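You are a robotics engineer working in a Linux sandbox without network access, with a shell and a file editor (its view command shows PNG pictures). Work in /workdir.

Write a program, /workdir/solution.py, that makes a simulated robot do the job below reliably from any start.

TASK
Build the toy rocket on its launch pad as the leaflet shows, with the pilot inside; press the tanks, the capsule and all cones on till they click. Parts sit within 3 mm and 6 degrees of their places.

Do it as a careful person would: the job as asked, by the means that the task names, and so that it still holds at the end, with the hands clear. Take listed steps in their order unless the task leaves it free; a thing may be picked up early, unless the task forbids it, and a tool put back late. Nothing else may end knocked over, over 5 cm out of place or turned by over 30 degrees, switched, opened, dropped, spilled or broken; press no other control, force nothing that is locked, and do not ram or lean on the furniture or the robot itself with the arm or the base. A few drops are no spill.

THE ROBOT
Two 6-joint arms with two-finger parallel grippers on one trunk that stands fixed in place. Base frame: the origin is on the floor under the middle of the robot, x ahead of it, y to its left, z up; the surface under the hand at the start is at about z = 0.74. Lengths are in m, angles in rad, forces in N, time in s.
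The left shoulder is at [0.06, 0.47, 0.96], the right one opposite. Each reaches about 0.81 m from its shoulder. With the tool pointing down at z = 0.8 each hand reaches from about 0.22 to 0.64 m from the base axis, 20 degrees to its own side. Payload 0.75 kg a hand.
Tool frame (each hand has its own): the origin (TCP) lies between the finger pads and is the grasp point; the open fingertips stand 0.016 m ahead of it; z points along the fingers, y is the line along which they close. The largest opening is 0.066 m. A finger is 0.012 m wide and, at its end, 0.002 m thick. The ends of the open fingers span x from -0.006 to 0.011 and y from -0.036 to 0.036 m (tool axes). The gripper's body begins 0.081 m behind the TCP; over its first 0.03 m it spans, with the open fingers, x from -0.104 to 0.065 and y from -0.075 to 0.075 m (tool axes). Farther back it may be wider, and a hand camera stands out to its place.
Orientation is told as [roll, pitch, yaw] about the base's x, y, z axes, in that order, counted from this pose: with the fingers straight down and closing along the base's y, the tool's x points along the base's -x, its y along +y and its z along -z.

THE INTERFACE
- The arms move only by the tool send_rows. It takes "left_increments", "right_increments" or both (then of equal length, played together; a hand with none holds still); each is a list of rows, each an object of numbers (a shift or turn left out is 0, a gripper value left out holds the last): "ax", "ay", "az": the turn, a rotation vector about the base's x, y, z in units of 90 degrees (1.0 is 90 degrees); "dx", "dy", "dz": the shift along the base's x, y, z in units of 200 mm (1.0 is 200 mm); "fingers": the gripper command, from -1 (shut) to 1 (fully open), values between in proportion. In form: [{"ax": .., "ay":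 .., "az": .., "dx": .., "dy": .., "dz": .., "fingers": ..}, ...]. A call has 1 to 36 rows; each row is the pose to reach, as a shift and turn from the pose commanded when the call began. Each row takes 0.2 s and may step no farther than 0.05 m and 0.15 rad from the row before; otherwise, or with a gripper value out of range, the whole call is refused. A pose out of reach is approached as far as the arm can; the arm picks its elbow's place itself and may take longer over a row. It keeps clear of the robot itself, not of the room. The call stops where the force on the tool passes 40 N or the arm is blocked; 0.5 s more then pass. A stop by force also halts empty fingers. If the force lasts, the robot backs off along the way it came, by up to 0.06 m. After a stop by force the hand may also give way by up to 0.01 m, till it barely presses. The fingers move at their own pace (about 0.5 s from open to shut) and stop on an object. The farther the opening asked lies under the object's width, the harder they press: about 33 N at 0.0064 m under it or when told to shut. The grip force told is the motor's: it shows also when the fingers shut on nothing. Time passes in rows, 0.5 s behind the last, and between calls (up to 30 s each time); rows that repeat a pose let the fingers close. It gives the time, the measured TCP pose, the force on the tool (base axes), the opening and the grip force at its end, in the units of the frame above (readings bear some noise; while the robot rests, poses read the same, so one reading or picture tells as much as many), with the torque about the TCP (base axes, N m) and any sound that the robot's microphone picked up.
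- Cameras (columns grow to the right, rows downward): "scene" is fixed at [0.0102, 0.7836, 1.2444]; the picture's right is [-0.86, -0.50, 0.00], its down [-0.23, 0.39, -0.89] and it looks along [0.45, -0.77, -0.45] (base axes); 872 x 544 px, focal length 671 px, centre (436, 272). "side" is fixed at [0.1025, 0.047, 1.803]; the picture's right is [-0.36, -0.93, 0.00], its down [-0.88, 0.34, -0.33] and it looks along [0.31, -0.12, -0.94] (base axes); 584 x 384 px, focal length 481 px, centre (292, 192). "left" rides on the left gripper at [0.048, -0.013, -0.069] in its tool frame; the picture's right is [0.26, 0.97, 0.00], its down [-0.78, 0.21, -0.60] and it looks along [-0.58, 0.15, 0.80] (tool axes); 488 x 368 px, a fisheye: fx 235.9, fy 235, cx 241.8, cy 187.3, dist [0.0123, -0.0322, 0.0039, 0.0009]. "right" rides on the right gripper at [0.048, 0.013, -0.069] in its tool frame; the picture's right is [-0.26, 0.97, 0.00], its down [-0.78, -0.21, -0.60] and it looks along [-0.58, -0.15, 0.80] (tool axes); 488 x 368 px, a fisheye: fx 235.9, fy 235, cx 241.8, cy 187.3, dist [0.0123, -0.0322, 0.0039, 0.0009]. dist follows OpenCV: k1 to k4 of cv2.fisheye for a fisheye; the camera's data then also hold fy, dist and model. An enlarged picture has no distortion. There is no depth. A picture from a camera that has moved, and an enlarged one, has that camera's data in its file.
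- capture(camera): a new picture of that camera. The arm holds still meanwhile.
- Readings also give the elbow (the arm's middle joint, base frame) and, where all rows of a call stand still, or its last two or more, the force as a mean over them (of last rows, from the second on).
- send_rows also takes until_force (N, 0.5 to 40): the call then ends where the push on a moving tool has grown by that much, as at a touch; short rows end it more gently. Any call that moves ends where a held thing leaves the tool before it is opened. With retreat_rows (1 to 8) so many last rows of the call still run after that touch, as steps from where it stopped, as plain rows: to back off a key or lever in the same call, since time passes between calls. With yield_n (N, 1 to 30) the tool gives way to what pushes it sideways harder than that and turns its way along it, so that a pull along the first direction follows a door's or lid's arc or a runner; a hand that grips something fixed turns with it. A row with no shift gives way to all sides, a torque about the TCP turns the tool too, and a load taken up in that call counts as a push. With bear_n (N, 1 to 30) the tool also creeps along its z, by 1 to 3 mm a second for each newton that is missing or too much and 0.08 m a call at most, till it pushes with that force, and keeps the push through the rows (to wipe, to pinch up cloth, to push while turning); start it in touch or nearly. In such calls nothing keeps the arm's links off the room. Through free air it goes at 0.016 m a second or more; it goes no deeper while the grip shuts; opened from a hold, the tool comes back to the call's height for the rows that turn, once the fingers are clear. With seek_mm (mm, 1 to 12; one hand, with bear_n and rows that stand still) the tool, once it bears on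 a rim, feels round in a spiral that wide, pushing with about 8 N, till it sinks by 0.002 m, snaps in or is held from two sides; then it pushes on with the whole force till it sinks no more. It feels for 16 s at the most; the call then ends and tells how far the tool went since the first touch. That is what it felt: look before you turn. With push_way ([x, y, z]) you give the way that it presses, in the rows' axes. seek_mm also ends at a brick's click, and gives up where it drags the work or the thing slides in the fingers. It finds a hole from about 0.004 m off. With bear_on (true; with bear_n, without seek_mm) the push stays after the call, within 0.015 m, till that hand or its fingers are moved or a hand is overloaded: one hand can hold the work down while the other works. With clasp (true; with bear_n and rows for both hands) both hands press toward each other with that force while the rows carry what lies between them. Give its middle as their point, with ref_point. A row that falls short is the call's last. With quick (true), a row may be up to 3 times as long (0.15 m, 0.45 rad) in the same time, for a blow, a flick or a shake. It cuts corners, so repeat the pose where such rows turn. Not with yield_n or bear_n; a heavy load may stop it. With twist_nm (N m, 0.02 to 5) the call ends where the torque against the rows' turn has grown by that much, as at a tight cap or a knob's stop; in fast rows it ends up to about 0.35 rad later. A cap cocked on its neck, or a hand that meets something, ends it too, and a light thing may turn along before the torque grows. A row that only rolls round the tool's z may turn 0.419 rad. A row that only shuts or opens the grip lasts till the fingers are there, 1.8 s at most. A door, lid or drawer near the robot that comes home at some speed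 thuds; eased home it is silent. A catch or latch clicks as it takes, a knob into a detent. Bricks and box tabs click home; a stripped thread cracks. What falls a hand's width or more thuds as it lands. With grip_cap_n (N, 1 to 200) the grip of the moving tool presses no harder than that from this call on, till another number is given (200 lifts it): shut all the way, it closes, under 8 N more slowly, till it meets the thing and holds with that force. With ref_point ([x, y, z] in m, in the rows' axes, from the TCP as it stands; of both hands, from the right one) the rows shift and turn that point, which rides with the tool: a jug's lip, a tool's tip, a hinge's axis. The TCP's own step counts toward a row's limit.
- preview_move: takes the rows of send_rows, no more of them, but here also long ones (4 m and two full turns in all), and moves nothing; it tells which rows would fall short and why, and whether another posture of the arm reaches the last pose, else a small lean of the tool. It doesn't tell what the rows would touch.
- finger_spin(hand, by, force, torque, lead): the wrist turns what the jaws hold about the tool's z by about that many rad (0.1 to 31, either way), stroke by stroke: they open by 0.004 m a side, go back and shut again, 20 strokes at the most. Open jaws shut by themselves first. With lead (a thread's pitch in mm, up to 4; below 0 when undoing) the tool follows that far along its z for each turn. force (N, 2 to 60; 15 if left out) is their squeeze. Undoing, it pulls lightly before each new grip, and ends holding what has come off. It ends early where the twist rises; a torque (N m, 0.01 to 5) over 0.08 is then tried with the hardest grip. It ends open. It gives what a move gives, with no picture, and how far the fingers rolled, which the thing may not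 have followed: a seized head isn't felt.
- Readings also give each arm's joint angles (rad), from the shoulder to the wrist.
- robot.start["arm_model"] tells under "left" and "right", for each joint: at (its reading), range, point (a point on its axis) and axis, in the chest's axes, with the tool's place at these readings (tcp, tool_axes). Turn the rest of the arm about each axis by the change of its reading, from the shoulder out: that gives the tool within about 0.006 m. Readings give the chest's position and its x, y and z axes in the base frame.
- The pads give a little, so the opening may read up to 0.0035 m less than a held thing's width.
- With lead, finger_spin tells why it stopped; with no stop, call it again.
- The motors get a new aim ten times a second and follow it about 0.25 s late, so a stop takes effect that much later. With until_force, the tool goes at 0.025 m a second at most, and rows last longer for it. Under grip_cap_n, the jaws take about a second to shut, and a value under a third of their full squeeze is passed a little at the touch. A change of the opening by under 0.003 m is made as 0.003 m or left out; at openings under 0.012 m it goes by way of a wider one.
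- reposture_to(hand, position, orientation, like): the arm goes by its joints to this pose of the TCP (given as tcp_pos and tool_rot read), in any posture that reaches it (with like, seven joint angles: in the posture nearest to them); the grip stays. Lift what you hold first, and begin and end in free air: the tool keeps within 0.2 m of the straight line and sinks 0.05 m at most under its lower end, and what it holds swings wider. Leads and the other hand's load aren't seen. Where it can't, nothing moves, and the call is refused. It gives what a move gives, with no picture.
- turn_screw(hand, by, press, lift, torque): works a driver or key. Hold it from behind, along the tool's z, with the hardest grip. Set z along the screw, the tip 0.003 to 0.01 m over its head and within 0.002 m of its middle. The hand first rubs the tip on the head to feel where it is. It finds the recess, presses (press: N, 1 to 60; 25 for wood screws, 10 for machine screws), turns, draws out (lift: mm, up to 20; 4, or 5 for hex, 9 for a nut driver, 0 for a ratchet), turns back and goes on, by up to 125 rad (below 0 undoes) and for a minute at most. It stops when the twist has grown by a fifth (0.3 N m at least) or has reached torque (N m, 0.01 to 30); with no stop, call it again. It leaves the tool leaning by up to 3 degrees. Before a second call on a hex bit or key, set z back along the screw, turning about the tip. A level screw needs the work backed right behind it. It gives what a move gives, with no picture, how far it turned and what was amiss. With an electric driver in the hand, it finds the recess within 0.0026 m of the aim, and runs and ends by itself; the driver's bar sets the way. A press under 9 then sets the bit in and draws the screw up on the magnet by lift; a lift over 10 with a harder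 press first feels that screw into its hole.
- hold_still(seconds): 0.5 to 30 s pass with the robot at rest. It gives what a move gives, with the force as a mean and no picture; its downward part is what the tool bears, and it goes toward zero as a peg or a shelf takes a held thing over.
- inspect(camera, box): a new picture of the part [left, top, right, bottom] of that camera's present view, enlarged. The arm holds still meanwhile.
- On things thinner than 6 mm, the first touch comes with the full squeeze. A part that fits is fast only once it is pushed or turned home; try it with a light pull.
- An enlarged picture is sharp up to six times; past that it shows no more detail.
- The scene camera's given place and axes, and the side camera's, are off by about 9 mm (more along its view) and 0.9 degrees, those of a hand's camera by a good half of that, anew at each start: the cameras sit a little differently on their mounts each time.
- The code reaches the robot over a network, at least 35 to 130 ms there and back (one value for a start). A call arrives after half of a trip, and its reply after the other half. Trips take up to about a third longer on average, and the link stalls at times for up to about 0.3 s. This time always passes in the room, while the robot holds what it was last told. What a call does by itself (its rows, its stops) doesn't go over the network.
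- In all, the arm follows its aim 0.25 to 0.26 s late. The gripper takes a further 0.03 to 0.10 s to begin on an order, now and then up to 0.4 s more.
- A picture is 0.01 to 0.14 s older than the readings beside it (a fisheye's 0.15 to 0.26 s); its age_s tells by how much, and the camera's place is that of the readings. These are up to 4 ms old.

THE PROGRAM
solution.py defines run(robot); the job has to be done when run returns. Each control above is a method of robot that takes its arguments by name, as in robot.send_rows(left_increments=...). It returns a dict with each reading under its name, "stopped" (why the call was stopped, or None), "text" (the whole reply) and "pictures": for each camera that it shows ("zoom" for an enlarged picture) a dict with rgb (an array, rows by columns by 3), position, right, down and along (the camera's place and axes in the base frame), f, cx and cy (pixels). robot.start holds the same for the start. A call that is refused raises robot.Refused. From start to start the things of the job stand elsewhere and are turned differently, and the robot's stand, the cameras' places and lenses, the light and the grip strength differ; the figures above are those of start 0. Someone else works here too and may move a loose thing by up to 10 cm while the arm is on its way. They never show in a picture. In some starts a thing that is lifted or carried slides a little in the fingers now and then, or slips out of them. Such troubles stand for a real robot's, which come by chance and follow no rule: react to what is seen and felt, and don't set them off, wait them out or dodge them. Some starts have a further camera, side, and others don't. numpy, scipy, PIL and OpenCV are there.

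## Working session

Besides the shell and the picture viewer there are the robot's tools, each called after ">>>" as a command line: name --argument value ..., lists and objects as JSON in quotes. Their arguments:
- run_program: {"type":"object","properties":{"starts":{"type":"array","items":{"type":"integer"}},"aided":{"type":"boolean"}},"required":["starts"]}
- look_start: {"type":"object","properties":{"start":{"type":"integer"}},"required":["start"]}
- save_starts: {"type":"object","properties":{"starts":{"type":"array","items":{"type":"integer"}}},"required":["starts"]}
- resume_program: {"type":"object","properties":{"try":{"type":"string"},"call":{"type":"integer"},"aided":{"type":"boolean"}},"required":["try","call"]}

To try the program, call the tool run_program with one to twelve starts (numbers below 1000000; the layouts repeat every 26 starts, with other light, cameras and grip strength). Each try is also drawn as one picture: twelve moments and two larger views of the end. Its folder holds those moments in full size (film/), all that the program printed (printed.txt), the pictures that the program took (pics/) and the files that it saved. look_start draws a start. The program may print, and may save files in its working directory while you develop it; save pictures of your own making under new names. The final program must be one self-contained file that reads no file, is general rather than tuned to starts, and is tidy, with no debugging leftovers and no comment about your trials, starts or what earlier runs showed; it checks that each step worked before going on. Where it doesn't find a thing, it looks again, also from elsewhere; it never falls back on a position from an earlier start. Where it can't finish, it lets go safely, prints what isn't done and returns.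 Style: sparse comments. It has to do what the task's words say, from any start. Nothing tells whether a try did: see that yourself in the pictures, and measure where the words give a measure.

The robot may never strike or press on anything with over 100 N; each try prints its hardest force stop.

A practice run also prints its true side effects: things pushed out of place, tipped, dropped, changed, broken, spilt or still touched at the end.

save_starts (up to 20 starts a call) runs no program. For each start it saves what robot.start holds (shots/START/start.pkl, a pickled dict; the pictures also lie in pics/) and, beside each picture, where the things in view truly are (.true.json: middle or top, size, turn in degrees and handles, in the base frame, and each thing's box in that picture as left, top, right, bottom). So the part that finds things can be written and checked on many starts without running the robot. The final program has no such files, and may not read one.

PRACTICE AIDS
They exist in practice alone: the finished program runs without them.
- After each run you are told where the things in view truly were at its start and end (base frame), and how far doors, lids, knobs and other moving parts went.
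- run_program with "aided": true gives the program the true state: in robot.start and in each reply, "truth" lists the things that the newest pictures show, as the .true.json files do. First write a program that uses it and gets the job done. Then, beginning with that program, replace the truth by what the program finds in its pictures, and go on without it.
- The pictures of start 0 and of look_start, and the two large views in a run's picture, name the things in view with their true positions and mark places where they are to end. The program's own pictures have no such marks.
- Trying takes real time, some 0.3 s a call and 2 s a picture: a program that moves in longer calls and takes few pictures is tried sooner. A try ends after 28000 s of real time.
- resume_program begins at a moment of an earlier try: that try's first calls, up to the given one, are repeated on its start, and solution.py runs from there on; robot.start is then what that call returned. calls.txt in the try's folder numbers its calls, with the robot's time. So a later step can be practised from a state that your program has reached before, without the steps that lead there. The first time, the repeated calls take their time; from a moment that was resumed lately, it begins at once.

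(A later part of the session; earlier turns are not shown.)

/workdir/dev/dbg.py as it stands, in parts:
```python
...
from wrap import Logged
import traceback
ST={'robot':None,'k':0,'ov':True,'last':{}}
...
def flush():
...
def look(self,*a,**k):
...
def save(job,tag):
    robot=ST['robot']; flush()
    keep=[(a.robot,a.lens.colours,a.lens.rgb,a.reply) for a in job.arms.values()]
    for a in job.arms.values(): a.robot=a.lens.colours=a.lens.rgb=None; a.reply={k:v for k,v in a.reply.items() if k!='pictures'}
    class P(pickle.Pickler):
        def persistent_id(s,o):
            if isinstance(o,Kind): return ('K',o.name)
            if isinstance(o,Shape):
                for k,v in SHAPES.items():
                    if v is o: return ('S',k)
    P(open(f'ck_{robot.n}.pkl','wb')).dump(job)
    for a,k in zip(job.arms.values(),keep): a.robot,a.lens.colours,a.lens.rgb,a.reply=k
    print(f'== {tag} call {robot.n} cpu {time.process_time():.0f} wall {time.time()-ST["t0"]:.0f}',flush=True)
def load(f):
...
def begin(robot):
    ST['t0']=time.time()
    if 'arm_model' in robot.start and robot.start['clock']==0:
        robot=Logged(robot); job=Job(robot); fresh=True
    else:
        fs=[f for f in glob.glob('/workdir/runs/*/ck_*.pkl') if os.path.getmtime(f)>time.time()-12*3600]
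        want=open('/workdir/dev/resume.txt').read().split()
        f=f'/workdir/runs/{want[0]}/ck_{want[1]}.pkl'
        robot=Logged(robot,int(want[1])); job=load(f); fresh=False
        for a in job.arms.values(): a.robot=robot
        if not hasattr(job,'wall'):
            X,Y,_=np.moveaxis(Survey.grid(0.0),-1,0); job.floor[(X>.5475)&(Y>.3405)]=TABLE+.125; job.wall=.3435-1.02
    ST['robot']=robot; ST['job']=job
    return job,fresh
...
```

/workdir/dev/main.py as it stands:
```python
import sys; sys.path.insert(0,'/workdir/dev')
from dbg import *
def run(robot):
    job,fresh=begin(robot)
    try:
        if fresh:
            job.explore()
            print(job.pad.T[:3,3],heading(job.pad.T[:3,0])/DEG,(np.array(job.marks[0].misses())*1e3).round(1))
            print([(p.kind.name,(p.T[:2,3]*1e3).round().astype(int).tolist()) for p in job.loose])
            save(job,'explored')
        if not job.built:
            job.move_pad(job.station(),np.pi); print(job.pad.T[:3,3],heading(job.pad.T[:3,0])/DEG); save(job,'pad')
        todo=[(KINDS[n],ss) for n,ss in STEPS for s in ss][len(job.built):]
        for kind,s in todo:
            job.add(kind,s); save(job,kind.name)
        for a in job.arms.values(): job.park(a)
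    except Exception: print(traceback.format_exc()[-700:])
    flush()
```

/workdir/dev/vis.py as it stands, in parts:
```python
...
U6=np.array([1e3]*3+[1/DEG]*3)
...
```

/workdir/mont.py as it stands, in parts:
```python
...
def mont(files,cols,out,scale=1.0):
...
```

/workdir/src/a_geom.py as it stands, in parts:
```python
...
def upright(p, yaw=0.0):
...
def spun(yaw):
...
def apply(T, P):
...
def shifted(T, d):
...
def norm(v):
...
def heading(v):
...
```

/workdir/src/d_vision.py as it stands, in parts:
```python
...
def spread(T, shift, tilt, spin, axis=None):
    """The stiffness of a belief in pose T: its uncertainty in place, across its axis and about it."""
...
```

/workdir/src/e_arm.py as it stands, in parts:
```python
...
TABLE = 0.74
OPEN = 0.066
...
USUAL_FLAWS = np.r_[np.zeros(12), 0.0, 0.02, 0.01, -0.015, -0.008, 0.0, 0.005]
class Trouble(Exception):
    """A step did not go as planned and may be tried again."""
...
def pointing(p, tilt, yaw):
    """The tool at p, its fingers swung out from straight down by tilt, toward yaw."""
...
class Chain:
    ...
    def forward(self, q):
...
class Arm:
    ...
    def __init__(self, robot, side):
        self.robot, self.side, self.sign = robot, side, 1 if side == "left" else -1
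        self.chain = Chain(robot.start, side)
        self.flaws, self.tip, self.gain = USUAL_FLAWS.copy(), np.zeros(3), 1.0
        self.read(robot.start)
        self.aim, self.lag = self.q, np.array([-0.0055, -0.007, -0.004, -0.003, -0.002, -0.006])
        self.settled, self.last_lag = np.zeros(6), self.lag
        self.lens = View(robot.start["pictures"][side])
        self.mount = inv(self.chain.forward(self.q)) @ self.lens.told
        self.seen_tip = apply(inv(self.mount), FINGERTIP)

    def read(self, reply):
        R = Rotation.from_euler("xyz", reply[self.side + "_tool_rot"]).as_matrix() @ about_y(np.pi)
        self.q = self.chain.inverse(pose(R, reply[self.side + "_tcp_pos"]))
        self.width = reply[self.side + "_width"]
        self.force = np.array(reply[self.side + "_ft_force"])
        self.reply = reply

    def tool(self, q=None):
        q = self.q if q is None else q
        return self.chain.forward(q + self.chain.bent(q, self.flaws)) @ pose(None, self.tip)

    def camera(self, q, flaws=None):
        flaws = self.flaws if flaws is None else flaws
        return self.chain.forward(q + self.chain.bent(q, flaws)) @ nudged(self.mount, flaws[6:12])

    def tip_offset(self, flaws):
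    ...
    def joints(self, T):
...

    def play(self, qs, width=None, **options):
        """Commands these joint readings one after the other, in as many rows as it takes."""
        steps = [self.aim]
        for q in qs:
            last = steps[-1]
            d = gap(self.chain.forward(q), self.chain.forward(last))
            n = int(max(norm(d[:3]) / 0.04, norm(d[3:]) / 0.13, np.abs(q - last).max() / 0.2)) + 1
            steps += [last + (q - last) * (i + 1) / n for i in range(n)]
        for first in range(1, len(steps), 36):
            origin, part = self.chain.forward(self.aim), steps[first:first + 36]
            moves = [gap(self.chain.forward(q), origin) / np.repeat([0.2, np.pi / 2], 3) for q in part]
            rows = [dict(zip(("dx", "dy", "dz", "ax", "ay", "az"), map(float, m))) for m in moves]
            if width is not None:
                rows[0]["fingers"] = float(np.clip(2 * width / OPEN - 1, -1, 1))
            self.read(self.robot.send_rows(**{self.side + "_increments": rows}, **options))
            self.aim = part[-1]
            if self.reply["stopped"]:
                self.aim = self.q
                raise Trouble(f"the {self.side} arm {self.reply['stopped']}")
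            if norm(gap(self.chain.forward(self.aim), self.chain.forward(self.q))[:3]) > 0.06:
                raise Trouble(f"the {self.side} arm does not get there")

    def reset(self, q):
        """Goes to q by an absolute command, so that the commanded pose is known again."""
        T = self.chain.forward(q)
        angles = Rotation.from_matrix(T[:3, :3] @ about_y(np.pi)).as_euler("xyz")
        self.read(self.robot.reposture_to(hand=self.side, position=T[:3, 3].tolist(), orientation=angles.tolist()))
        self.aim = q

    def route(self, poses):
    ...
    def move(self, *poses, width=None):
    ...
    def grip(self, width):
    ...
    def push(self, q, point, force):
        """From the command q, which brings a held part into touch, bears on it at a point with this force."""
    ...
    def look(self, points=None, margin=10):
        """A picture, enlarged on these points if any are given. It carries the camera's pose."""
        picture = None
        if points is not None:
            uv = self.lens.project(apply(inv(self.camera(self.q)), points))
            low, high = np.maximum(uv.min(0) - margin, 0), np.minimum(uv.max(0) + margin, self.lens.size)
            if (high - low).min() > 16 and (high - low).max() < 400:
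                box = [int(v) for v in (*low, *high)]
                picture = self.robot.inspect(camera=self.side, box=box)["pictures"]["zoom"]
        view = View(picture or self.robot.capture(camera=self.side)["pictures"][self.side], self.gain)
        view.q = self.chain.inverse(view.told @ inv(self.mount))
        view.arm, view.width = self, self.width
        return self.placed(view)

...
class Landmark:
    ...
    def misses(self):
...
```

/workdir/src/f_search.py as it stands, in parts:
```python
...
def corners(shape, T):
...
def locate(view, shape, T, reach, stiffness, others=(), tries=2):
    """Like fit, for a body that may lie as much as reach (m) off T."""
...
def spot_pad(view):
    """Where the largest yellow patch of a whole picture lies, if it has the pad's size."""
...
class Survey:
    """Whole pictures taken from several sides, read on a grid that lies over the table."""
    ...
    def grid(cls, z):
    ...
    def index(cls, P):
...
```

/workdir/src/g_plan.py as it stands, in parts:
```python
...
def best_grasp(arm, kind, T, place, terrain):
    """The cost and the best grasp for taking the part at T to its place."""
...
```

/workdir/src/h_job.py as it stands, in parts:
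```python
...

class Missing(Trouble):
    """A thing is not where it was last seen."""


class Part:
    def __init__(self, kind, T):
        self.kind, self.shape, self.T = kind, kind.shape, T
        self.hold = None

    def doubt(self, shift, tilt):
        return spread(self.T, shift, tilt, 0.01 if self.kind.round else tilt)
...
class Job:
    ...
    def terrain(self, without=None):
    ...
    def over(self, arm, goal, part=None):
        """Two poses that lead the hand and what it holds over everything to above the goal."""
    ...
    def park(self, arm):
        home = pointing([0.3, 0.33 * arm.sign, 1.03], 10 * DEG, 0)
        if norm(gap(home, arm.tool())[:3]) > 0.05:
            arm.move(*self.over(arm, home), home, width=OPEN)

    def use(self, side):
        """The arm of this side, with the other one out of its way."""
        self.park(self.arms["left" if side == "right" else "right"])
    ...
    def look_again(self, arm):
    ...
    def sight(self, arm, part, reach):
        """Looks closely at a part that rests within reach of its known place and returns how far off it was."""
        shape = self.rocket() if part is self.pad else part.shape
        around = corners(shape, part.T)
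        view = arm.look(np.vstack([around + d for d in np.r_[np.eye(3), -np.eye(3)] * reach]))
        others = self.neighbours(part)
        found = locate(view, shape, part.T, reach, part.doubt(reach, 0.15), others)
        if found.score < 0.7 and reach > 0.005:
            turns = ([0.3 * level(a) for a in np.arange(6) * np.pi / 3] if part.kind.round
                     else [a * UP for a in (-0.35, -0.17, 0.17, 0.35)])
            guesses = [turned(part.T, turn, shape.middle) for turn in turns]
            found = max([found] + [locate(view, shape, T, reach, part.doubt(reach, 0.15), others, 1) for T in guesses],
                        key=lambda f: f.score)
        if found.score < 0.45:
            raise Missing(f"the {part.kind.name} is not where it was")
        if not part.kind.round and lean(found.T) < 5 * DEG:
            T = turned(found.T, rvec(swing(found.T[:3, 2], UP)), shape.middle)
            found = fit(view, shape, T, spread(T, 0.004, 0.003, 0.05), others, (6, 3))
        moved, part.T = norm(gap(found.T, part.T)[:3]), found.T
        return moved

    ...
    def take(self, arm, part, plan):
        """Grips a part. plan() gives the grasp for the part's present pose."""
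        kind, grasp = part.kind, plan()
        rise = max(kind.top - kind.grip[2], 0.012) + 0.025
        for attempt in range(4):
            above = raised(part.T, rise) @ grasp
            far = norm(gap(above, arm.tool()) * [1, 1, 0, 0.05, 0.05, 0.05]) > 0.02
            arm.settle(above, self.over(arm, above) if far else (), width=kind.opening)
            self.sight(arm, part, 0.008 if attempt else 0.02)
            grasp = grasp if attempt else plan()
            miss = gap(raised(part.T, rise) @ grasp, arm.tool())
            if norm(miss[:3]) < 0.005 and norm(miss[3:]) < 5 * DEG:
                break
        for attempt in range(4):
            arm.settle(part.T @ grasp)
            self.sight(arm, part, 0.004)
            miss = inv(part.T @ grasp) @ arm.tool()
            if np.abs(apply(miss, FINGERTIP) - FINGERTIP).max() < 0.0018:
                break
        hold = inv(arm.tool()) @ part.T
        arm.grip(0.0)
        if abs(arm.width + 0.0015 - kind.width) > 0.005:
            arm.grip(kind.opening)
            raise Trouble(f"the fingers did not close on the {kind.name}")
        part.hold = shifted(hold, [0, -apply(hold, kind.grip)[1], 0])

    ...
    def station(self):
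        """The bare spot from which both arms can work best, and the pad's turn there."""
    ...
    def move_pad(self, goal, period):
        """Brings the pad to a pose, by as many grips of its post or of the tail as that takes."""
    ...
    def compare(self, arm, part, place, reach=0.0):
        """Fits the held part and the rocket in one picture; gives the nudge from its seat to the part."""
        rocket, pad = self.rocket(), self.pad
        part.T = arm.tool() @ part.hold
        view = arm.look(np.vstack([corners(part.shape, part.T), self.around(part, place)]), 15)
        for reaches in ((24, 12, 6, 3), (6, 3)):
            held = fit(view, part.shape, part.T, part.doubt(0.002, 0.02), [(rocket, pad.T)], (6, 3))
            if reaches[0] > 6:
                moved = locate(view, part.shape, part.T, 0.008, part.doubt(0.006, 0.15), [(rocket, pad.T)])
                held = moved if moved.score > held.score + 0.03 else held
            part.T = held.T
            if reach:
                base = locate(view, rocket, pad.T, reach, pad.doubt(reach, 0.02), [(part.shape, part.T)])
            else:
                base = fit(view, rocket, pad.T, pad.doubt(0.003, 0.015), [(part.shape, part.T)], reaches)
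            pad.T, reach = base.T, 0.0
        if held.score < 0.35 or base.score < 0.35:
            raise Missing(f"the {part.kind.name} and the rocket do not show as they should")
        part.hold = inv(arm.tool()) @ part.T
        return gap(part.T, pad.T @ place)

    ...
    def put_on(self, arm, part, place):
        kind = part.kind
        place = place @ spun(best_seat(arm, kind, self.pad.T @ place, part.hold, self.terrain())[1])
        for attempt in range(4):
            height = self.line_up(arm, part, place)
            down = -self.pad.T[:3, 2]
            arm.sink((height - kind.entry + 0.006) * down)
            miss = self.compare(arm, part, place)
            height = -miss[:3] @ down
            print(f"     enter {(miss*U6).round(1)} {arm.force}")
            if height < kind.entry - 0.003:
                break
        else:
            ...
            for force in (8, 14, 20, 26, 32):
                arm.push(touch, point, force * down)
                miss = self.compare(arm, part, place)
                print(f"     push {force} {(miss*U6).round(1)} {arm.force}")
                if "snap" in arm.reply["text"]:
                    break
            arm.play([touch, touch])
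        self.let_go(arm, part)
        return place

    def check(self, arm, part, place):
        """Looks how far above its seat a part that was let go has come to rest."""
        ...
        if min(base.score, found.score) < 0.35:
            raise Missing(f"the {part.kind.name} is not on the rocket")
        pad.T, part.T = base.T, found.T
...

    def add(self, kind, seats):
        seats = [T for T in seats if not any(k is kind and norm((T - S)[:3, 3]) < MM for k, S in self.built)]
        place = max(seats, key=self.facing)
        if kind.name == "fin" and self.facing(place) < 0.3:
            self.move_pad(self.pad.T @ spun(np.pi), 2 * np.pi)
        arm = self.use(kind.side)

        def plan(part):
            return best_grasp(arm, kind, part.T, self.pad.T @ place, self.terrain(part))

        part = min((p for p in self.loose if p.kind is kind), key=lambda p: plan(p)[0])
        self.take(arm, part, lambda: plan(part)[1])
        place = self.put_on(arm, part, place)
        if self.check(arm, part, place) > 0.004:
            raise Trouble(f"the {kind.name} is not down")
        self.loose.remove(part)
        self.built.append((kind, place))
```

```bash
cd /workdir; python - <<'E'
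s=open('src/e_arm.py').read()
s=s.replace('''        self.flaws, self.tip, self.gain = USUAL_FLAWS.copy(), np.zeros(3), 1.0
''','''        self.flaws, self.tip, self.gain = USUAL_FLAWS.copy(), np.zeros(3), 1.0
        self.snaps, self.adrift = 0, True
''')
s=s.replace('''        self.force = np.array(reply[self.side + "_ft_force"])
        self.reply = reply
''','''        self.force = np.array(reply[self.side + "_ft_force"])

    def call(self, control, **arguments):
        """Sends one call and listens for the snap of a part that clicks home."""
        try:
            reply = getattr(self.robot, control)(**arguments)
        except self.robot.Refused as refusal:
            raise Trouble(f"{control} was refused: {refusal}")
        self.snaps += sum(line.count("snap") for line in reply["text"].splitlines() if line.startswith("heard"))
        return reply
''')
s=s.replace('''            self.read(self.robot.send_rows(**{self.side + "_increments": rows}, **options))
            self.aim = part[-1]
            if self.reply["stopped"]:
                self.aim = self.q
                raise Trouble(f"the {self.side} arm {self.reply['stopped']}")
            if norm(gap(self.chain.forward(self.aim), self.chain.forward(self.q))[:3]) > 0.06:
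                raise Trouble(f"the {self.side} arm does not get there")
''','''            reply = self.call("send_rows", **{self.side + "_increments": rows})
            self.read(reply)
            self.aim = part[-1]
            self.adrift |= "out of reach" in reply["text"]
            if reply["stopped"] or norm(gap(self.chain.forward(self.aim), self.chain.forward(self.q))[:3]) > 0.06:
                self.aim, self.adrift = self.q, True
                raise Trouble(f"the {self.side} arm {reply['stopped'] or 'does not get there'}")
''')
s=s.replace("def play(self, qs, width=None, **options):","def play(self, qs, width=None):")
s=s.replace('''        self.read(self.robot.reposture_to(hand=self.side, position=T[:3, 3].tolist(), orientation=angles.tolist()))
        self.aim = q
''','''        self.read(self.call("reposture_to", hand=self.side, position=T[:3, 3].tolist(), orientation=angles.tolist()))
        self.aim, self.adrift = q, False
''')
s=s.replace('self.robot.inspect(camera=self.side, box=box)','self.call("inspect", camera=self.side, box=box)')
s=s.replace('self.robot.capture(camera=self.side)','self.call("capture", camera=self.side)')
open('src/e_arm.py','w').write(s)

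s=open('src/h_job.py').read()
s=s.replace('''            arm.move(*self.over(arm, home), home, width=OPEN)
''','''            arm.move(*self.over(arm, home), home, width=OPEN)
        if arm.adrift:
            arm.reset(arm.joints(home))
''')
s=s.replace('''        self.hold = None

    def doubt''','''        self.hold, self.arm, self.lost = None, None, False

    def doubt''')
s=s.replace('''            raise Missing(f"the {part.kind.name} is not where it was")''','''            part.lost = True
            raise Trouble(f"the {part.kind.name} is not where it was")''')
s=s.replace('''        part.hold = shifted(hold, [0, -apply(hold, kind.grip)[1], 0])''','''        part.hold, part.arm = shifted(hold, [0, -apply(hold, kind.grip)[1], 0]), arm''')
s=s.replace('''class Missing(Trouble):
    """A thing is not where it was last seen."""


''','')
s=s.replace('''            raise Missing(f"the {part.kind.name} and the rocket do not show as they should")''','''            pad.lost = base.score < 0.35
            raise Trouble(f"the {part.kind.name} and the rocket do not show as they should")''')
s=s.replace('''            raise Missing(f"the {part.kind.name} is not on the rocket")''','''            pad.lost, part.lost = base.score < 0.35, found.score < 0.35
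            raise Trouble(f"the {part.kind.name} is not on the rocket")''')
s=s.replace('''        kind = part.kind
        place = place @ spun(''','''        kind, snaps = part.kind, arm.snaps
        place = place @ spun(''')
s=s.replace('''                arm.push(touch, point, force * down)
                miss = self.compare(arm, part, place)
                print(f"     push {force} {(miss*U6).round(1)} {arm.force}")
                if "snap" in arm.reply["text"]:
                    break
            arm.play([touch, touch])
''','''                if arm.snaps > snaps:
                    break
                arm.push(touch, point, force * down)
                print(f"     push {force} {arm.force}")
            arm.play([touch, touch])
            if arm.snaps == snaps:
                print(f"     unsnapped {(self.compare(arm, part, place)*U6).round(1)}")
                raise Trouble(f"the {kind.name} does not click")
''')
old=s[s.index("    def add(self, kind, seats):"):]
new='''    def add(self, kind, seats):
        seats = [T for T in seats if not any(k is kind and norm((T - S)[:3, 3]) < MM for k, S in self.built)]
        part = self.held()
        if part is None and kind.name == "fin" and max(map(self.facing, seats)) < 0.3:
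            self.move_pad(self.pad.T @ spun(np.pi), 2 * np.pi)
        place, arm = max(seats, key=self.facing), self.use(kind.side)

        def plan(part):
            return best_grasp(arm, kind, part.T, self.pad.T @ place, self.terrain(part))

        if part is None:
            if not any(p.kind is kind and not p.lost for p in self.loose):
                self.look_again(arm)
            parts = [p for p in self.loose if p.kind is kind and not p.lost]
            if not parts:
                raise Trouble(f"no {kind.name} is in sight")
            part = min(parts, key=lambda p: plan(p)[0])
            self.take(arm, part, lambda: plan(part)[1])
        place = self.put_on(arm, part, place)
        if self.check(arm, part, place) > 0.004:
            raise Trouble(f"the {kind.name} is not down")
        self.loose.remove(part)
        self.built.append((kind, place))

    # ---- trouble

    def held(self):
        return next((p for p in self.loose if p.hold is not None), None)

    def find_pad(self, arm):
        """Looks for the pad from above, wherever it has got to."""
        rocket, pad = self.rocket(), self.pad
        for x, y in ((-0.12, 0.06), (-0.06, 0.14), (-0.14, -0.02)):
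            spot = pointing([pad.T[0, 3] + x, pad.T[1, 3] + y * arm.sign, 1.0], 15 * DEG, -35 * DEG * arm.sign)
            arm.move(*self.over(arm, spot, self.held()))
            guess = spot_pad(arm.look())
            if guess is None:
                continue
            guess = upright(guess[:3, 3], heading(pad.T[:3, 0]))
            view = arm.look(corners(rocket, guess), 25)
            guesses = [guess @ spun(a * DEG) for a in range(-90, 90, 15)]
            found = max((locate(view, rocket, T, 0.02, spread(T, 0.02, 0.03, 0.15), (), 1) for T in guesses),
                        key=lambda f: f.score)
            print(f"     pad found {found.score:.2f} {(gap(found.T, pad.T)*U6).round()}")
            if found.score > 0.45:
                pad.T, pad.lost = found.T, False
                return
        raise Trouble("the launch pad is not in sight")

    def recover(self):
        """Gets the hands clear and finds out what they still hold."""
        part = self.held()
        if self.pad is not None and self.pad.hold is not None:
            self.pad.T, self.pad.lost = self.pad.arm.tool() @ self.pad.hold, True
            self.pad.arm.grip(min(OPEN, self.pad.kind.width + 0.014))
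            self.pad.hold = None
        if part is not None:
            part.arm.grip(0.0)
            if abs(part.arm.width + 0.0015 - part.kind.width) > 0.003:
                part.hold, part.lost = None, True
                part.arm.grip(part.kind.opening)
        for arm in self.arms.values():
            if arm.tool()[2, 3] < 1.0:
                arm.move(self.over(arm, arm.tool(), self.held())[0])
            if arm.adrift:
                arm.reset(arm.aim)
        if self.pad is not None and self.pad.lost:
            self.find_pad(min(self.arms.values(), key=lambda a: norm(gap(a.tool(), self.pad.T)[:2])))

    def persist(self, step, *arguments):
        """Does a step, and after trouble does it again."""
        for attempt in range(6):
            try:
                if attempt:
                    self.recover()
                return step(*arguments)
            except Trouble as trouble:
                print(f"Trouble: {trouble}.")
                last = trouble
        raise last
'''
s=s.replace(old,new)
open('src/h_job.py','w').write(s)

s=open('dev/dbg.py').read()
s=s.replace("keep=[(a.robot,a.lens.colours,a.lens.rgb,a.reply) for a in job.arms.values()]","keep=[(a.robot,a.lens.colours,a.lens.rgb) for a in job.arms.values()]")
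s=s.replace("; a.reply={k:v for k,v in a.reply.items() if k!='pictures'}","")
s=s.replace("a.robot,a.lens.colours,a.lens.rgb,a.reply=k","a.robot,a.lens.colours,a.lens.rgb=k")
s=s.replace("""wall {time.time()-ST["t0"]:.0f}',flush=True)""","""wall {time.time()-ST["t0"]:.0f} mem {resource.getrusage(0).ru_maxrss>>10}',flush=True)""").replace("import traceback","import traceback,resource")
s=s.replace("""        if not hasattr(job,'wall'):
            X,Y,_=np.moveaxis(Survey.grid(0.0),-1,0); job.floor[(X>.5475)&(Y>.3405)]=TABLE+.125; job.wall=.3435-1.02
""","")
open('dev/dbg.py','w').write(s)
open('dev/main.py','w').write('''import sys; sys.path.insert(0,'/workdir/dev')
from dbg import *
def run(robot):
    out=sys.stdout; sys.stdout=open('log.txt','w',buffering=1)
    job,fresh=begin(robot); end='ALL DONE'
    try:
        if fresh:
            job.persist(job.explore)
            print(job.pad.T[:3,3],heading(job.pad.T[:3,0])/DEG,(np.array(job.marks[0].misses())*1e3).round(1))
            print([(p.kind.name,(p.T[:2,3]*1e3).round().astype(int).tolist()) for p in job.loose])
            save(job,'explored')
        if not job.built:
            job.persist(job.move_pad,job.station(),np.pi); print(job.pad.T[:3,3],heading(job.pad.T[:3,0])/DEG); save(job,'pad')
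        todo=[(KINDS[n],ss) for n,ss in STEPS for s in ss][len(job.built):]
        for kind,s in todo:
            job.persist(job.add,kind,s); save(job,kind.name)
        for a in job.arms.values(): job.park(a)
    except Exception: end=traceback.format_exc(); print(end); end=end[-120:]
    flush(); sys.stdout=out
    print(len(job.built),'built;',sum(l.startswith('Trouble') for l in open('log.txt')),'troubles;',end)
''')
E
cp dev/main.py solution.py; python -c "import sys; sys.path.insert(0,'dev'); import dbg"; free -m
```

```text
               total        used        free      shared  buff/cache   available
Mem:            3984         351        3564          13         290        3633
Swap:              0           0           0
```

>>> run_program --starts '[3,0,5,11,24,9]'

```text
start 3: the program ran to its end; ended at 1237 s after 728 calls; force stops 0; side effects: none; picture: runs/024_start3/film.png
truly, at the start (base frame, m): launch pad middle [0.394, -0.096, 0.768], turned -73.0 degrees; engine bell middle [0.27, 0.284, 0.755], turned 154.0 degrees; tail section middle [0.322, 0.217, 0.773], turned -90.0 degrees; rocket fin middle [0.334, -0.291, 0.777], turned -107.0 degrees; rocket fin middle [0.298, -0.406, 0.777], turned -107.0 degrees; rocket fin middle [0.383, -0.307, 0.777], turned -107.0 degrees; rocket fin middle [0.347, -0.421, 0.777], turned -107.0 degrees; side booster middle [0.517, -0.308, 0.805], turned -107.0 degrees; side booster middle [0.457, -0.499, 0.805], turned -107.0 degrees; booster yoke middle [0.447, -0.391, 0.763], turned -107.0 degrees; toy pilot middle [0.464, 0.122, 0.762], turned 157.0 degrees; fuel tank middle [0.322, 0.129, 0.774], turned -90.0 degrees; booster cone middle [0.454, -0.289, 0.761],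 turned -107.0 degrees; booster cone middle [0.368, -0.49, 0.761], turned 138.0 degrees; oxygen tank middle [0.511, 0.342, 0.767], turned -12.0 degrees; adapter cone middle [0.436, 0.274, 0.761], turned -16.0 degrees
truly, at the end (base frame, m): launch pad middle [0.394, -0.035, 0.768], turned 148.0 degrees; engine bell middle [0.395, -0.035, 0.766], turned 138.0 degrees; tail section middle [0.394, -0.035, 0.803], turned 148.0 degrees; rocket fin middle [0.403, -0.072, 0.788], turned -77.0 degrees; rocket fin middle [0.385, 0.002, 0.788], turned 103.0 degrees; rocket fin middle [0.357, -0.044, 0.788], turned -167.0 degrees; rocket fin middle [0.432, -0.026, 0.788], turned 13.0 degrees; side booster middle [0.359, -0.013, 0.815], turned -136.0 degrees; side booster middle [0.429, -0.056, 0.815], turned -95.0 degrees; booster yoke middle [0.394, -0.035, 0.863], turned 149.0 degrees; toy pilot middle [0.462, 0.123, 0.762], turned 156.0 degrees; fuel tank middle [0.394, -0.035, 0.848], turned -151.0 degrees; booster cone middle [0.429, -0.056, 0.881], turned -77.0 degrees; booster cone middle [0.359, -0.013, 0.881], turned -68.0 degrees; oxygen tank middle [0.394, -0.035, 0.887], turned -91.0 degrees; adapter cone middle [0.394, -0.035, 0.913], turned 13.0 degrees
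14 built; 13 troubles; 7, in sight
    raise Trouble(f"the {part.kind.name} is not where it was")
vis.Trouble: the capsule is not where it was

start 0: the program ran to its end; ended at 364 s after 160 calls; force stops 0; side effects: none; picture: runs/024_start0/film.png
truly, at the start (base frame, m): launch pad middle [0.454, -0.064, 0.768], turned -80.0 degrees; engine bell middle [0.379, 0.411, 0.754], turned 82.0 degrees; tail section middle [0.361, 0.303, 0.773], turned -5.0 degrees; rocket fin middle [0.37, -0.288, 0.777], turned -78.0 degrees; rocket fin middle [0.395, -0.405, 0.777], turned -78.0 degrees; rocket fin middle [0.421, -0.277, 0.777], turned -78.0 degrees; rocket fin middle [0.446, -0.394, 0.777], turned -78.0 degrees; side booster middle [0.538, -0.212, 0.805], turned -78.0 degrees; side booster middle [0.58, -0.408, 0.805], turned -78.0 degrees; booster yoke middle [0.518, -0.319, 0.763], turned -78.0 degrees; toy pilot middle [0.526, 0.288, 0.762], turned -69.0 degrees; fuel tank middle [0.368, 0.177, 0.774], turned -90.0 degrees; booster cone middle [0.473, -0.226, 0.761], turned -78.0 degrees; booster cone middle [0.309, -0.259, 0.758], turned -41.0 degrees; oxygen tank middle [0.577, 0.384, 0.767], turned -15.0 degrees; adapter cone middle [0.452, 0.265, 0.761], turned -90.0 degrees
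truly, at the end (base frame, m): launch pad middle [0.376, -0.02, 0.768], turned -36.0 degrees; engine bell middle [0.376, -0.02, 0.766], turned 120.0 degrees; tail section middle [0.361, 0.303, 0.773], turned -5.0 degrees; rocket fin middle [0.37, -0.288, 0.777], turned -78.0 degrees; rocket fin middle [0.395, -0.405, 0.777], turned -78.0 degrees; rocket fin middle [0.421, -0.277, 0.777], turned -78.0 degrees; rocket fin middle [0.446, -0.394, 0.777], turned -78.0 degrees; side booster middle [0.538, -0.212, 0.805], turned -78.0 degrees; side booster middle [0.58, -0.408, 0.805], turned -78.0 degrees; booster yoke middle [0.518, -0.319, 0.763], turned -78.0 degrees; toy pilot middle [0.526, 0.288, 0.762], turned -69.0 degrees; fuel tank middle [0.368, 0.177, 0.774], turned -90.0 degrees; booster cone middle [0.473, -0.226, 0.761], turned -78.0 degrees; booster cone middle [0.309, -0.259, 0.758], turned -41.0 degrees; oxygen tank middle [0.577, 0.384, 0.767], turned -16.0 degrees; adapter cone middle [0.452, 0.265, 0.761], turned -90.0 degrees
1 built; 7 troubles;  197, in sight
    raise Trouble(f"the {part.kind.name} is not where it was")
vis.Trouble: the tail is not where it was

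start 5: the program ran to its end; ended at 195 s after 110 calls; force stops 0; side effects: none; picture: runs/024_start5/film.png
truly, at the start (base frame, m): launch pad middle [0.619, 0.086, 0.768], turned -101.0 degrees; engine bell middle [0.632, 0.504, 0.755], turned 160.0 degrees; tail section middle [0.468, 0.365, 0.773], turned -90.0 degrees; rocket fin middle [0.465, -0.144, 0.777], turned -90.0 degrees; rocket fin middle [0.465, -0.264, 0.777], turned -90.0 degrees; rocket fin middle [0.517, -0.145, 0.777], turned -90.0 degrees; rocket fin middle [0.517, -0.265, 0.777], turned -90.0 degrees; side booster middle [0.646, -0.107, 0.805], turned -90.0 degrees; side booster middle [0.645, -0.307, 0.805], turned -90.0 degrees; booster yoke middle [0.603, -0.206, 0.763], turned -90.0 degrees; toy pilot middle [0.631, 0.374, 0.762], turned -16.0 degrees; fuel tank middle [0.468, 0.277, 0.774], turned -90.0 degrees; booster cone middle [0.429, -0.362, 0.755], turned 36.0 degrees; booster cone middle [0.533, -0.35, 0.759], turned -86.0 degrees; oxygen tank middle [0.461, 0.509, 0.766], turned 122.0 degrees; adapter cone middle [0.552, 0.365, 0.761], turned -90.0 degrees
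truly, at the end (base frame, m): launch pad middle [0.457, 0.045, 0.768], turned -33.0 degrees; engine bell middle [0.632, 0.504, 0.755], turned 160.0 degrees; tail section middle [0.468, 0.365, 0.773], turned -90.0 degrees; rocket fin middle [0.465, -0.144, 0.777], turned -90.0 degrees; rocket fin middle [0.465, -0.264, 0.777], turned -90.0 degrees; rocket fin middle [0.517, -0.145, 0.777], turned -90.0 degrees; rocket fin middle [0.517, -0.265, 0.777], turned -90.0 degrees; side booster middle [0.646, -0.107, 0.805], turned -90.0 degrees; side booster middle [0.645, -0.307, 0.805], turned -90.0 degrees; booster yoke middle [0.603, -0.206, 0.763], turned -90.0 degrees; toy pilot middle [0.631, 0.374, 0.762], turned -16.0 degrees; fuel tank middle [0.468, 0.277, 0.774], turned -90.0 degrees; booster cone middle [0.429, -0.362, 0.755], turned 36.0 degrees; booster cone middle [0.533, -0.35, 0.759], turned -86.0 degrees; oxygen tank middle [0.461, 0.509, 0.766], turned 122.0 degrees; adapter cone middle [0.552, 0.365, 0.761], turned -90.0 degrees
0 built; 6 troubles; e 197, in sight
    raise Trouble(f"the {part.kind.name} is not where it was")
vis.Trouble: the pad is not where it was

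start 11: the program ran to its end; ended at 614 s after 360 calls; force stops 0; side effects: none; picture: runs/024_start11/film.png
truly, at the start (base frame, m): launch pad middle [0.369, -0.041, 0.768], turned -108.0 degrees; engine bell middle [0.519, 0.317, 0.756], turned -115.0 degrees; tail section middle [0.318, 0.215, 0.773], turned -90.0 degrees; rocket fin middle [0.321, -0.324, 0.777], turned -99.0 degrees; rocket fin middle [0.302, -0.442, 0.777], turned -99.0 degrees; rocket fin middle [0.372, -0.332, 0.777], turned -99.0 degrees; rocket fin middle [0.353, -0.45, 0.777], turned -99.0 degrees; side booster middle [0.505, -0.314, 0.805], turned -99.0 degrees; side booster middle [0.473, -0.512, 0.805], turned -99.0 degrees; booster yoke middle [0.447, -0.406, 0.763], turned -99.0 degrees; toy pilot middle [0.465, 0.237, 0.762], turned -111.0 degrees; fuel tank middle [0.318, 0.127, 0.774], turned -90.0 degrees; booster cone middle [0.27, -0.49, 0.761], turned 137.0 degrees; booster cone middle [0.345, -0.507, 0.761], turned 126.0 degrees; oxygen tank middle [0.426, 0.361, 0.765], turned 169.0 degrees; adapter cone middle [0.402, 0.215, 0.761], turned -90.0 degrees
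truly, at the end (base frame, m): launch pad middle [0.381, -0.028, 0.768], turned -43.0 degrees; engine bell middle [0.382, -0.028, 0.766], turned 123.0 degrees; tail section middle [0.382, -0.028, 0.803], turned -43.0 degrees; rocket fin middle [0.395, -0.141, 0.743], turned 71.0 degrees; rocket fin middle [0.384, -0.068, 0.826], turned -88.0 degrees; rocket fin middle [0.383, -0.066, 0.788], turned -88.0 degrees; rocket fin middle [0.343, -0.03, 0.816], turned -178.0 degrees; side booster middle [0.501, -0.318, 0.805], turned -100.0 degrees; side booster middle [0.462, -0.514, 0.805], turned -100.0 degrees; booster yoke middle [0.441, -0.407, 0.763], turned -105.0 degrees; toy pilot middle [0.466, 0.237, 0.762], turned -110.0 degrees; fuel tank middle [0.319, 0.127, 0.774], turned -90.0 degrees; booster cone middle [0.255, -0.541, 0.751], turned -166.0 degrees; booster cone middle [0.327, -0.575, 0.751], turned -163.0 degrees; oxygen tank middle [0.426, 0.361, 0.765], turned 169.0 degrees; adapter cone middle [0.403, 0.215, 0.761], turned -90.0 degrees
3 built; 11 troubles; e 197, in sight
    raise Trouble(f"the {part.kind.name} is not where it was")
vis.Trouble: the fin is not where it was

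start 24: the program ran to its end; ended at 629 s after 419 calls; force stops 0; side effects: rocket fin1 is still touched; picture: runs/024_start24/film.png
truly, at the start (base frame, m): launch pad middle [0.61, -0.05, 0.768], turned -112.0 degrees; engine bell middle [0.454, 0.409, 0.756], turned -152.0 degrees; tail section middle [0.47, 0.276, 0.773], turned -94.0 degrees; rocket fin middle [0.476, -0.242, 0.777], turned -91.0 degrees; rocket fin middle [0.473, -0.362, 0.777], turned -91.0 degrees; rocket fin middle [0.528, -0.243, 0.777], turned -91.0 degrees; rocket fin middle [0.525, -0.363, 0.777], turned -91.0 degrees; side booster middle [0.656, -0.207, 0.805], turned -91.0 degrees; side booster middle [0.652, -0.407, 0.805], turned -91.0 degrees; booster yoke middle [0.612, -0.306, 0.763], turned -91.0 degrees; toy pilot middle [0.61, 0.17, 0.762], turned -137.0 degrees; fuel tank middle [0.464, 0.189, 0.774], turned -94.0 degrees; booster cone middle [0.424, -0.214, 0.758], turned 163.0 degrees; booster cone middle [0.449, -0.46, 0.755], turned 104.0 degrees; oxygen tank middle [0.56, 0.358, 0.767], turned -94.0 degrees; adapter cone middle [0.554, 0.271, 0.761], turned -94.0 degrees
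truly, at the end (base frame, m): launch pad middle [0.438, -0.041, 0.768], turned -43.0 degrees; engine bell middle [0.438, -0.04, 0.766], turned 110.0 degrees; tail section middle [0.439, -0.04, 0.803], turned -43.0 degrees; rocket fin middle [0.44, -0.079, 0.789], turned -88.0 degrees; rocket fin middle [0.468, -0.049, 0.838], turned 3.0 degrees; rocket fin middle [0.517, -0.245, 0.777], turned -92.0 degrees; rocket fin middle [0.401, -0.042, 0.79], turned -177.0 degrees; side booster middle [0.646, -0.212, 0.805], turned -92.0 degrees; side booster middle [0.638, -0.412, 0.805], turned -92.0 degrees; booster yoke middle [0.6, -0.31, 0.763], turned -92.0 degrees; toy pilot middle [0.609, 0.17, 0.762], turned -137.0 degrees; fuel tank middle [0.463, 0.189, 0.774], turned -94.0 degrees; booster cone middle [0.412, -0.214, 0.758], turned 164.0 degrees; booster cone middle [0.449, -0.46, 0.755], turned 104.0 degrees; oxygen tank middle [0.559, 0.359, 0.767], turned -94.0 degrees; adapter cone middle [0.553, 0.271, 0.761], turned -94.0 degrees
4 built; 9 troubles; .py", line 321, in line_up
    raise Trouble(f"the {kind.name} does not line up")
vis.Trouble: the fin does not line up

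start 9: the program ran to its end; ended at 1028 s after 604 calls; force stops 0; side effects: none; picture: runs/024_start9/film.png
truly, at the start (base frame, m): launch pad middle [0.545, -0.036, 0.768], turned -103.0 degrees; engine bell middle [0.61, 0.412, 0.754], turned 67.0 degrees; tail section middle [0.434, 0.235, 0.773], turned -78.0 degrees; rocket fin middle [0.432, -0.256, 0.777], turned -85.0 degrees; rocket fin middle [0.442, -0.376, 0.777], turned -85.0 degrees; rocket fin middle [0.484, -0.252, 0.777], turned -85.0 degrees; rocket fin middle [0.494, -0.372, 0.777], turned -85.0 degrees; side booster middle [0.609, -0.203, 0.805], turned -85.0 degrees; side booster middle [0.625, -0.403, 0.805], turned -85.0 degrees; booster yoke middle [0.575, -0.307, 0.763], turned -85.0 degrees; toy pilot middle [0.615, 0.307, 0.762], turned -84.0 degrees; fuel tank middle [0.452, 0.149, 0.774], turned -78.0 degrees; booster cone middle [0.543, -0.209, 0.761], turned -85.0 degrees; booster cone middle [0.548, -0.393, 0.761], turned 162.0 degrees; oxygen tank middle [0.363, 0.301, 0.766], turned -80.0 degrees; adapter cone middle [0.516, 0.253, 0.761], turned -78.0 degrees
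truly, at the end (base frame, m): launch pad middle [0.386, -0.025, 0.768], turned 136.0 degrees; engine bell middle [0.386, -0.025, 0.766], turned 126.0 degrees; tail section middle [0.386, -0.025, 0.803], turned 136.0 degrees; rocket fin middle [0.424, -0.024, 0.788], turned 1.0 degrees; rocket fin middle [0.348, -0.025, 0.788], turned -179.0 degrees; rocket fin middle [0.385, 0.013, 0.788], turned 91.0 degrees; rocket fin middle [0.386, -0.063, 0.788], turned -89.0 degrees; side booster middle [0.357, 0.004, 0.815], turned -96.0 degrees; side booster middle [0.415, -0.053, 0.815], turned 22.0 degrees; booster yoke middle [0.386, -0.025, 0.863], turned -44.0 degrees; toy pilot middle [0.61, 0.308, 0.762], turned -85.0 degrees; fuel tank middle [0.386, -0.025, 0.848], turned -60.0 degrees; booster cone middle [0.415, -0.053, 0.881], turned -25.0 degrees; booster cone middle [0.357, 0.004, 0.881], turned -60.0 degrees; oxygen tank middle [0.386, -0.025, 0.887], turned -5.0 degrees; adapter cone middle [0.386, -0.025, 0.913], turned -18.0 degrees
14 built; 8 troubles; 7, in sight
    raise Trouble(f"the {part.kind.name} is not where it was")
vis.Trouble: the capsule is not where it was
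```

```bash
cd /workdir; for s in 0 5 11; do echo "--- $s"; grep -v "^     line\|^  File\|^    [a-z~^]" runs/024_start$s/log.txt | cut -c1-150; done
```

```text
--- 0
[ 0.4644 -0.0705  0.7394] 98.43363979525148 [0.2 0.9 0.3 0.5 0.4]
[('nose', [550, 212]), ('bell', [397, 403]), ('tail', [599, 375]), ('adapter', [468, 258]), ('capsule', [466, 170]), ('fuel', [383, 171]), ('oxygen', 
== explored call 34 cpu 29 wall 126 mem 373
[ 0.388  -0.0243  0.7404] 143.02241459973888
== pad call 44 cpu 30 wall 156 mem 373
Trouble: the bell is not where it was.
     enter [-0.4 -0.4 34.8  0.4  0.1 -0.3] [ 0.8 -1.1  2.8]
     down [-0.  -0.2 -0.3  0.1  0.2  0.1] [0.4 0.  5.9]
     check [ 0.1 -0.5 -0.4  0.2  0.   0. ] 0.70 0.68
== bell call 95 cpu 43 wall 251 mem 373
Trouble: the tail is not where it was.
Trouble: the tail is not where it was.
Trouble: the tail is not where it was.
Trouble: the tail is not where it was.
Trouble: the tail is not where it was.
Trouble: the tail is not where it was.
Traceback (most recent call last):
vis.Trouble: the tail is not where it was

--- 5
[0.616  0.0916 0.7396] 79.7530940813416 [0.4 0.1 0.4 0. ]
[('bell', [627, 505]), ('nose', [607, 289]), ('tail', [465, 369]), ('adapter', [758, 529]), ('fuel', [465, 281]), ('capsule', [551, 283]), ('oxygen', 
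== explored call 32 cpu 32 wall 129 mem 344
   [38 send_rows] stopped in row 17 (left hand): the held thing left the tool; the commanded pose is now the measured one
Trouble: the left arm stopped in row 17 (left hand): the held thing left the tool; the commanded pose is now the measured one.
     pad found 0.70 [76. 42.  5. -2. -2.  9.]
Trouble: the pad is not where it was.
     pad found 0.70 [33. 29.  2. -0. -0.  4.]
Trouble: the pad is not where it was.
     pad found 0.71 [30. 28. -0. -0. -0.  4.]
Trouble: the pad is not where it was.
     pad found 0.70 [29. 28.  0. -0. -0.  4.]
Trouble: the pad is not where it was.
     pad found 0.71 [28. 28.  0. -0. -0.  4.]
Trouble: the pad is not where it was.
Traceback (most recent call last):
vis.Trouble: the pad is not where it was

--- 11
[ 0.3731 -0.0396  0.7395] 72.40911027051595 [0.3 0.2 0.4 0.6 0.4 2. ]
[('bell', [522, 320]), ('nose', [518, 178]), ('tail', [320, 216]), ('adapter', [403, 217]), ('capsule', [406, 128]), ('fuel', [321, 127]), ('pilot', [
== explored call 34 cpu 29 wall 119 mem 372
[ 0.3839 -0.0255  0.7385] 138.1554048655547
== pad call 44 cpu 30 wall 150 mem 372
     enter [-0.4 -0.  34.2  0.3  0.2 -0.1] [-0.4  0.8  3.9]
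     down [-0.2 -0.5 -0.2  0.  -0.1  0.3] [1.2 1.6 6. ]
     check [ 0.6 -0.3 -0.3  0.1  0.1  0. ] 0.71 0.67
== bell call 72 cpu 33 wall 195 mem 372
     enter [ 0.3  0.1 14.9  0.3  0.2  0.1] [ 1.2 -1.   3. ]
     down [-0.5  0.7  0.6  0.8  0.6  0.1] [0.  0.  3.6]
     check [-0.2  0.2  0.2 -0.  -0.2  0.2] 0.73 0.71
== tail call 105 cpu 38 wall 248 mem 372
     enter [ 1.  -0.  35.1  0.2  0.4  0.4] [ 1.  -0.2  4.8]
     down [ 1.3  0.6 35.   0.5  0.2  0.6] [-2.4 -3.6 11.5]
Trouble: the fin is not on the rocket.
     enter [ 1.   1.2 39.2  0.7  0.  -0.2] [-0.5  1.4  7.1]
     enter [ 1.9  1.5 38.7  0.7 -0.4  0.5] [0.2 2.  7.4]
     enter [ 0.5  1.9 37.1 -0.2 -0.   0.1] [0.5 0.5 5.9]
     enter [ 0.4  2.6 35.  -1.1  0.3  0.9] [-0.8  0.   6.8]
     down [ 1.   3.4 34.6 -0.5  0.6  0.7] [-2.3 -3.3 12. ]
     check [ 0.6  0.2 37.9  2.   2.6 -1.6] 0.65 0.50
Trouble: the fin is not down.
Trouble: the fin is not where it was.
Trouble: the fin and the rocket do not show as they should.
     pad found 0.55 [-3. 13.  3. -1.  2. -0.]
     enter [ 0.  -0.3 37.3 -0.4  0.  -0.1] [-1.6 -1.2  5.9]
     enter [ 1.4  0.1 37.6  0.2 -0.3 -0.2] [-1.4  0.5  5.6]
     enter [-0.6 -0.6 38.4 -0.2  0.9  1.3] [-1.2 -1.6  6.6]
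     enter [ 0.4  0.1 37.1  0.1 -0.2 -0.2] [-0.1 -0.2  4.8]
Trouble: the fin does not go in.
     enter [ 1.1  2.  34.1 -0.3  0.   0.3] [-0.1  1.5  4.3]
     down [ 1.2  2.8 33.4  0.1  0.5  0.9] [-1.  -2.5 11.3]
     check [-0.4  0.4  1.1 -0.1 -0.5  0.1] 0.65 0.50
== fin call 280 cpu 63 wall 540 mem 372
Trouble: the fin is not where it was.
     enter [ 0.1  0.7 35.5  0.  -0.4  0. ] [-0.4  2.2  3.8]
     down [ 0.7  1.4 35.4  0.5 -0.6  0.1] [-2.3 -2.1 10.2]
Trouble: the fin is not on the rocket.
Trouble: the fin is not where it was.
Trouble: the fin is not where it was.
Trouble: the fin is not where it was.
Trouble: the fin is not where it was.
Traceback (most recent call last):
vis.Trouble: the fin is not where it was
```

```bash
cd /workdir; for s in 3 9 24; do echo "--- $s"; grep  "^Trouble\|^==\|^   \[\|pad found" runs/024_start$s/log.txt | cut -c1-130; done
```

```text
--- 3
== explored call 34 cpu 29 wall 123 mem 372
Trouble: the pad is not where it was.
     pad found 0.70 [ 15. -27.  -0.  -0.  -0.  -3.]
== pad call 108 cpu 35 wall 232 mem 372
   [118 send_rows] stopped in row 5 (left hand): the held thing left the tool; the commanded pose is now the measured one
Trouble: the left arm stopped in row 5 (left hand): the held thing left the tool; the commanded pose is now the measured one.
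Trouble: the bell is not where it was.
Trouble: the bell is not where it was.
Trouble: the bell is not where it was.
Trouble: the bell is not where it was.
== bell call 226 cpu 86 wall 479 mem 372
Trouble: the tail is not where it was.
== tail call 271 cpu 99 wall 570 mem 372
== fin call 306 cpu 103 wall 629 mem 372
== fin call 352 cpu 110 wall 714 mem 372
== fin call 391 cpu 116 wall 808 mem 372
== fin call 414 cpu 119 wall 855 mem 372
   [438 send_rows] heard: snap
== fuel call 444 cpu 123 wall 909 mem 372
== booster call 471 cpu 128 wall 963 mem 372
== booster call 503 cpu 134 wall 1018 mem 372
== yoke call 532 cpu 141 wall 1080 mem 372
   [555 send_rows] heard: snap
== cone call 561 cpu 146 wall 1142 mem 372
   [585 send_rows] heard: snap
== cone call 591 cpu 153 wall 1211 mem 372
   [619 send_rows] heard: snap
== oxygen call 625 cpu 162 wall 1295 mem 372
   [651 send_rows] heard: snap
== adapter call 657 cpu 170 wall 1363 mem 372
Trouble: the capsule is not where it was.
Trouble: the capsule is not where it was.
Trouble: the capsule is not where it was.
Trouble: the capsule is not where it was.
Trouble: the capsule is not where it was.
Trouble: the capsule is not where it was.
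--- 9
== explored call 37 cpu 32 wall 135 mem 383
== pad call 60 cpu 34 wall 186 mem 383
== bell call 86 cpu 36 wall 232 mem 383
== tail call 119 cpu 42 wall 290 mem 383
== fin call 149 cpu 45 wall 339 mem 383
== fin call 179 cpu 49 wall 390 mem 383
Trouble: the fin does not line up.
== fin call 239 cpu 59 wall 513 mem 383
Trouble: the fin is not where it was.
== fin call 283 cpu 71 wall 602 mem 383
   [322 send_rows] heard: snap
== fuel call 328 cpu 78 wall 691 mem 383
== booster call 355 cpu 83 wall 744 mem 383
== booster call 381 cpu 89 wall 795 mem 383
== yoke call 407 cpu 96 wall 848 mem 383
   [425 send_rows] heard: snap
== cone call 431 cpu 101 wall 903 mem 383
   [452 send_rows] heard: snap
== cone call 458 cpu 106 wall 966 mem 383
   [484 send_rows] heard: snap
== oxygen call 490 cpu 113 wall 1037 mem 383
   [527 send_rows] heard: snap
== adapter call 533 cpu 126 wall 1140 mem 383
Trouble: the capsule is not where it was.
Trouble: the capsule is not where it was.
Trouble: the capsule is not where it was.
Trouble: the capsule is not where it was.
Trouble: the capsule is not where it was.
Trouble: the capsule is not where it was.
--- 24
== explored call 34 cpu 29 wall 122 mem 372
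Trouble: the fingers did not close on the pad.
Trouble: the pad is not where it was.
     pad found 0.72 [ 34. -26.   1.  -0.  -0.  -5.]
== pad call 115 cpu 35 wall 245 mem 372
== bell call 146 cpu 38 wall 294 mem 372
== tail call 186 cpu 44 wall 359 mem 372
Trouble: the fin is not where it was.
== fin call 223 cpu 48 wall 414 mem 372
== fin call 244 cpu 51 wall 455 mem 372
Trouble: the fin does not line up.
Trouble: the fin does not line up.
Trouble: the fin does not line up.
Trouble: the fin does not line up.
Trouble: the fin does not line up.
Trouble: the fin does not line up.
```

```bash
cd /workdir; cat > ov.py <<'E'
import sys,glob,os
from mont import mont
run,a,b=sys.argv[1],int(sys.argv[2]),int(sys.argv[3]); cols=int(sys.argv[4]) if len(sys.argv)>4 else 4
fs=[f for f in sorted(glob.glob(f'/workdir/runs/{run}/ov/*.jpg')) if a<=int(os.path.basename(f)[:4])<=b]
print(len(fs)); mont(fs,cols,'/workdir/v/'+(sys.argv[5] if len(sys.argv)>5 else 'a')+'.png',min(1,1500/cols/732))
E
python ov.py 024_start5 33 68 4; python ov.py 024_start9 534 560 3 b
```

```text
10
5
```

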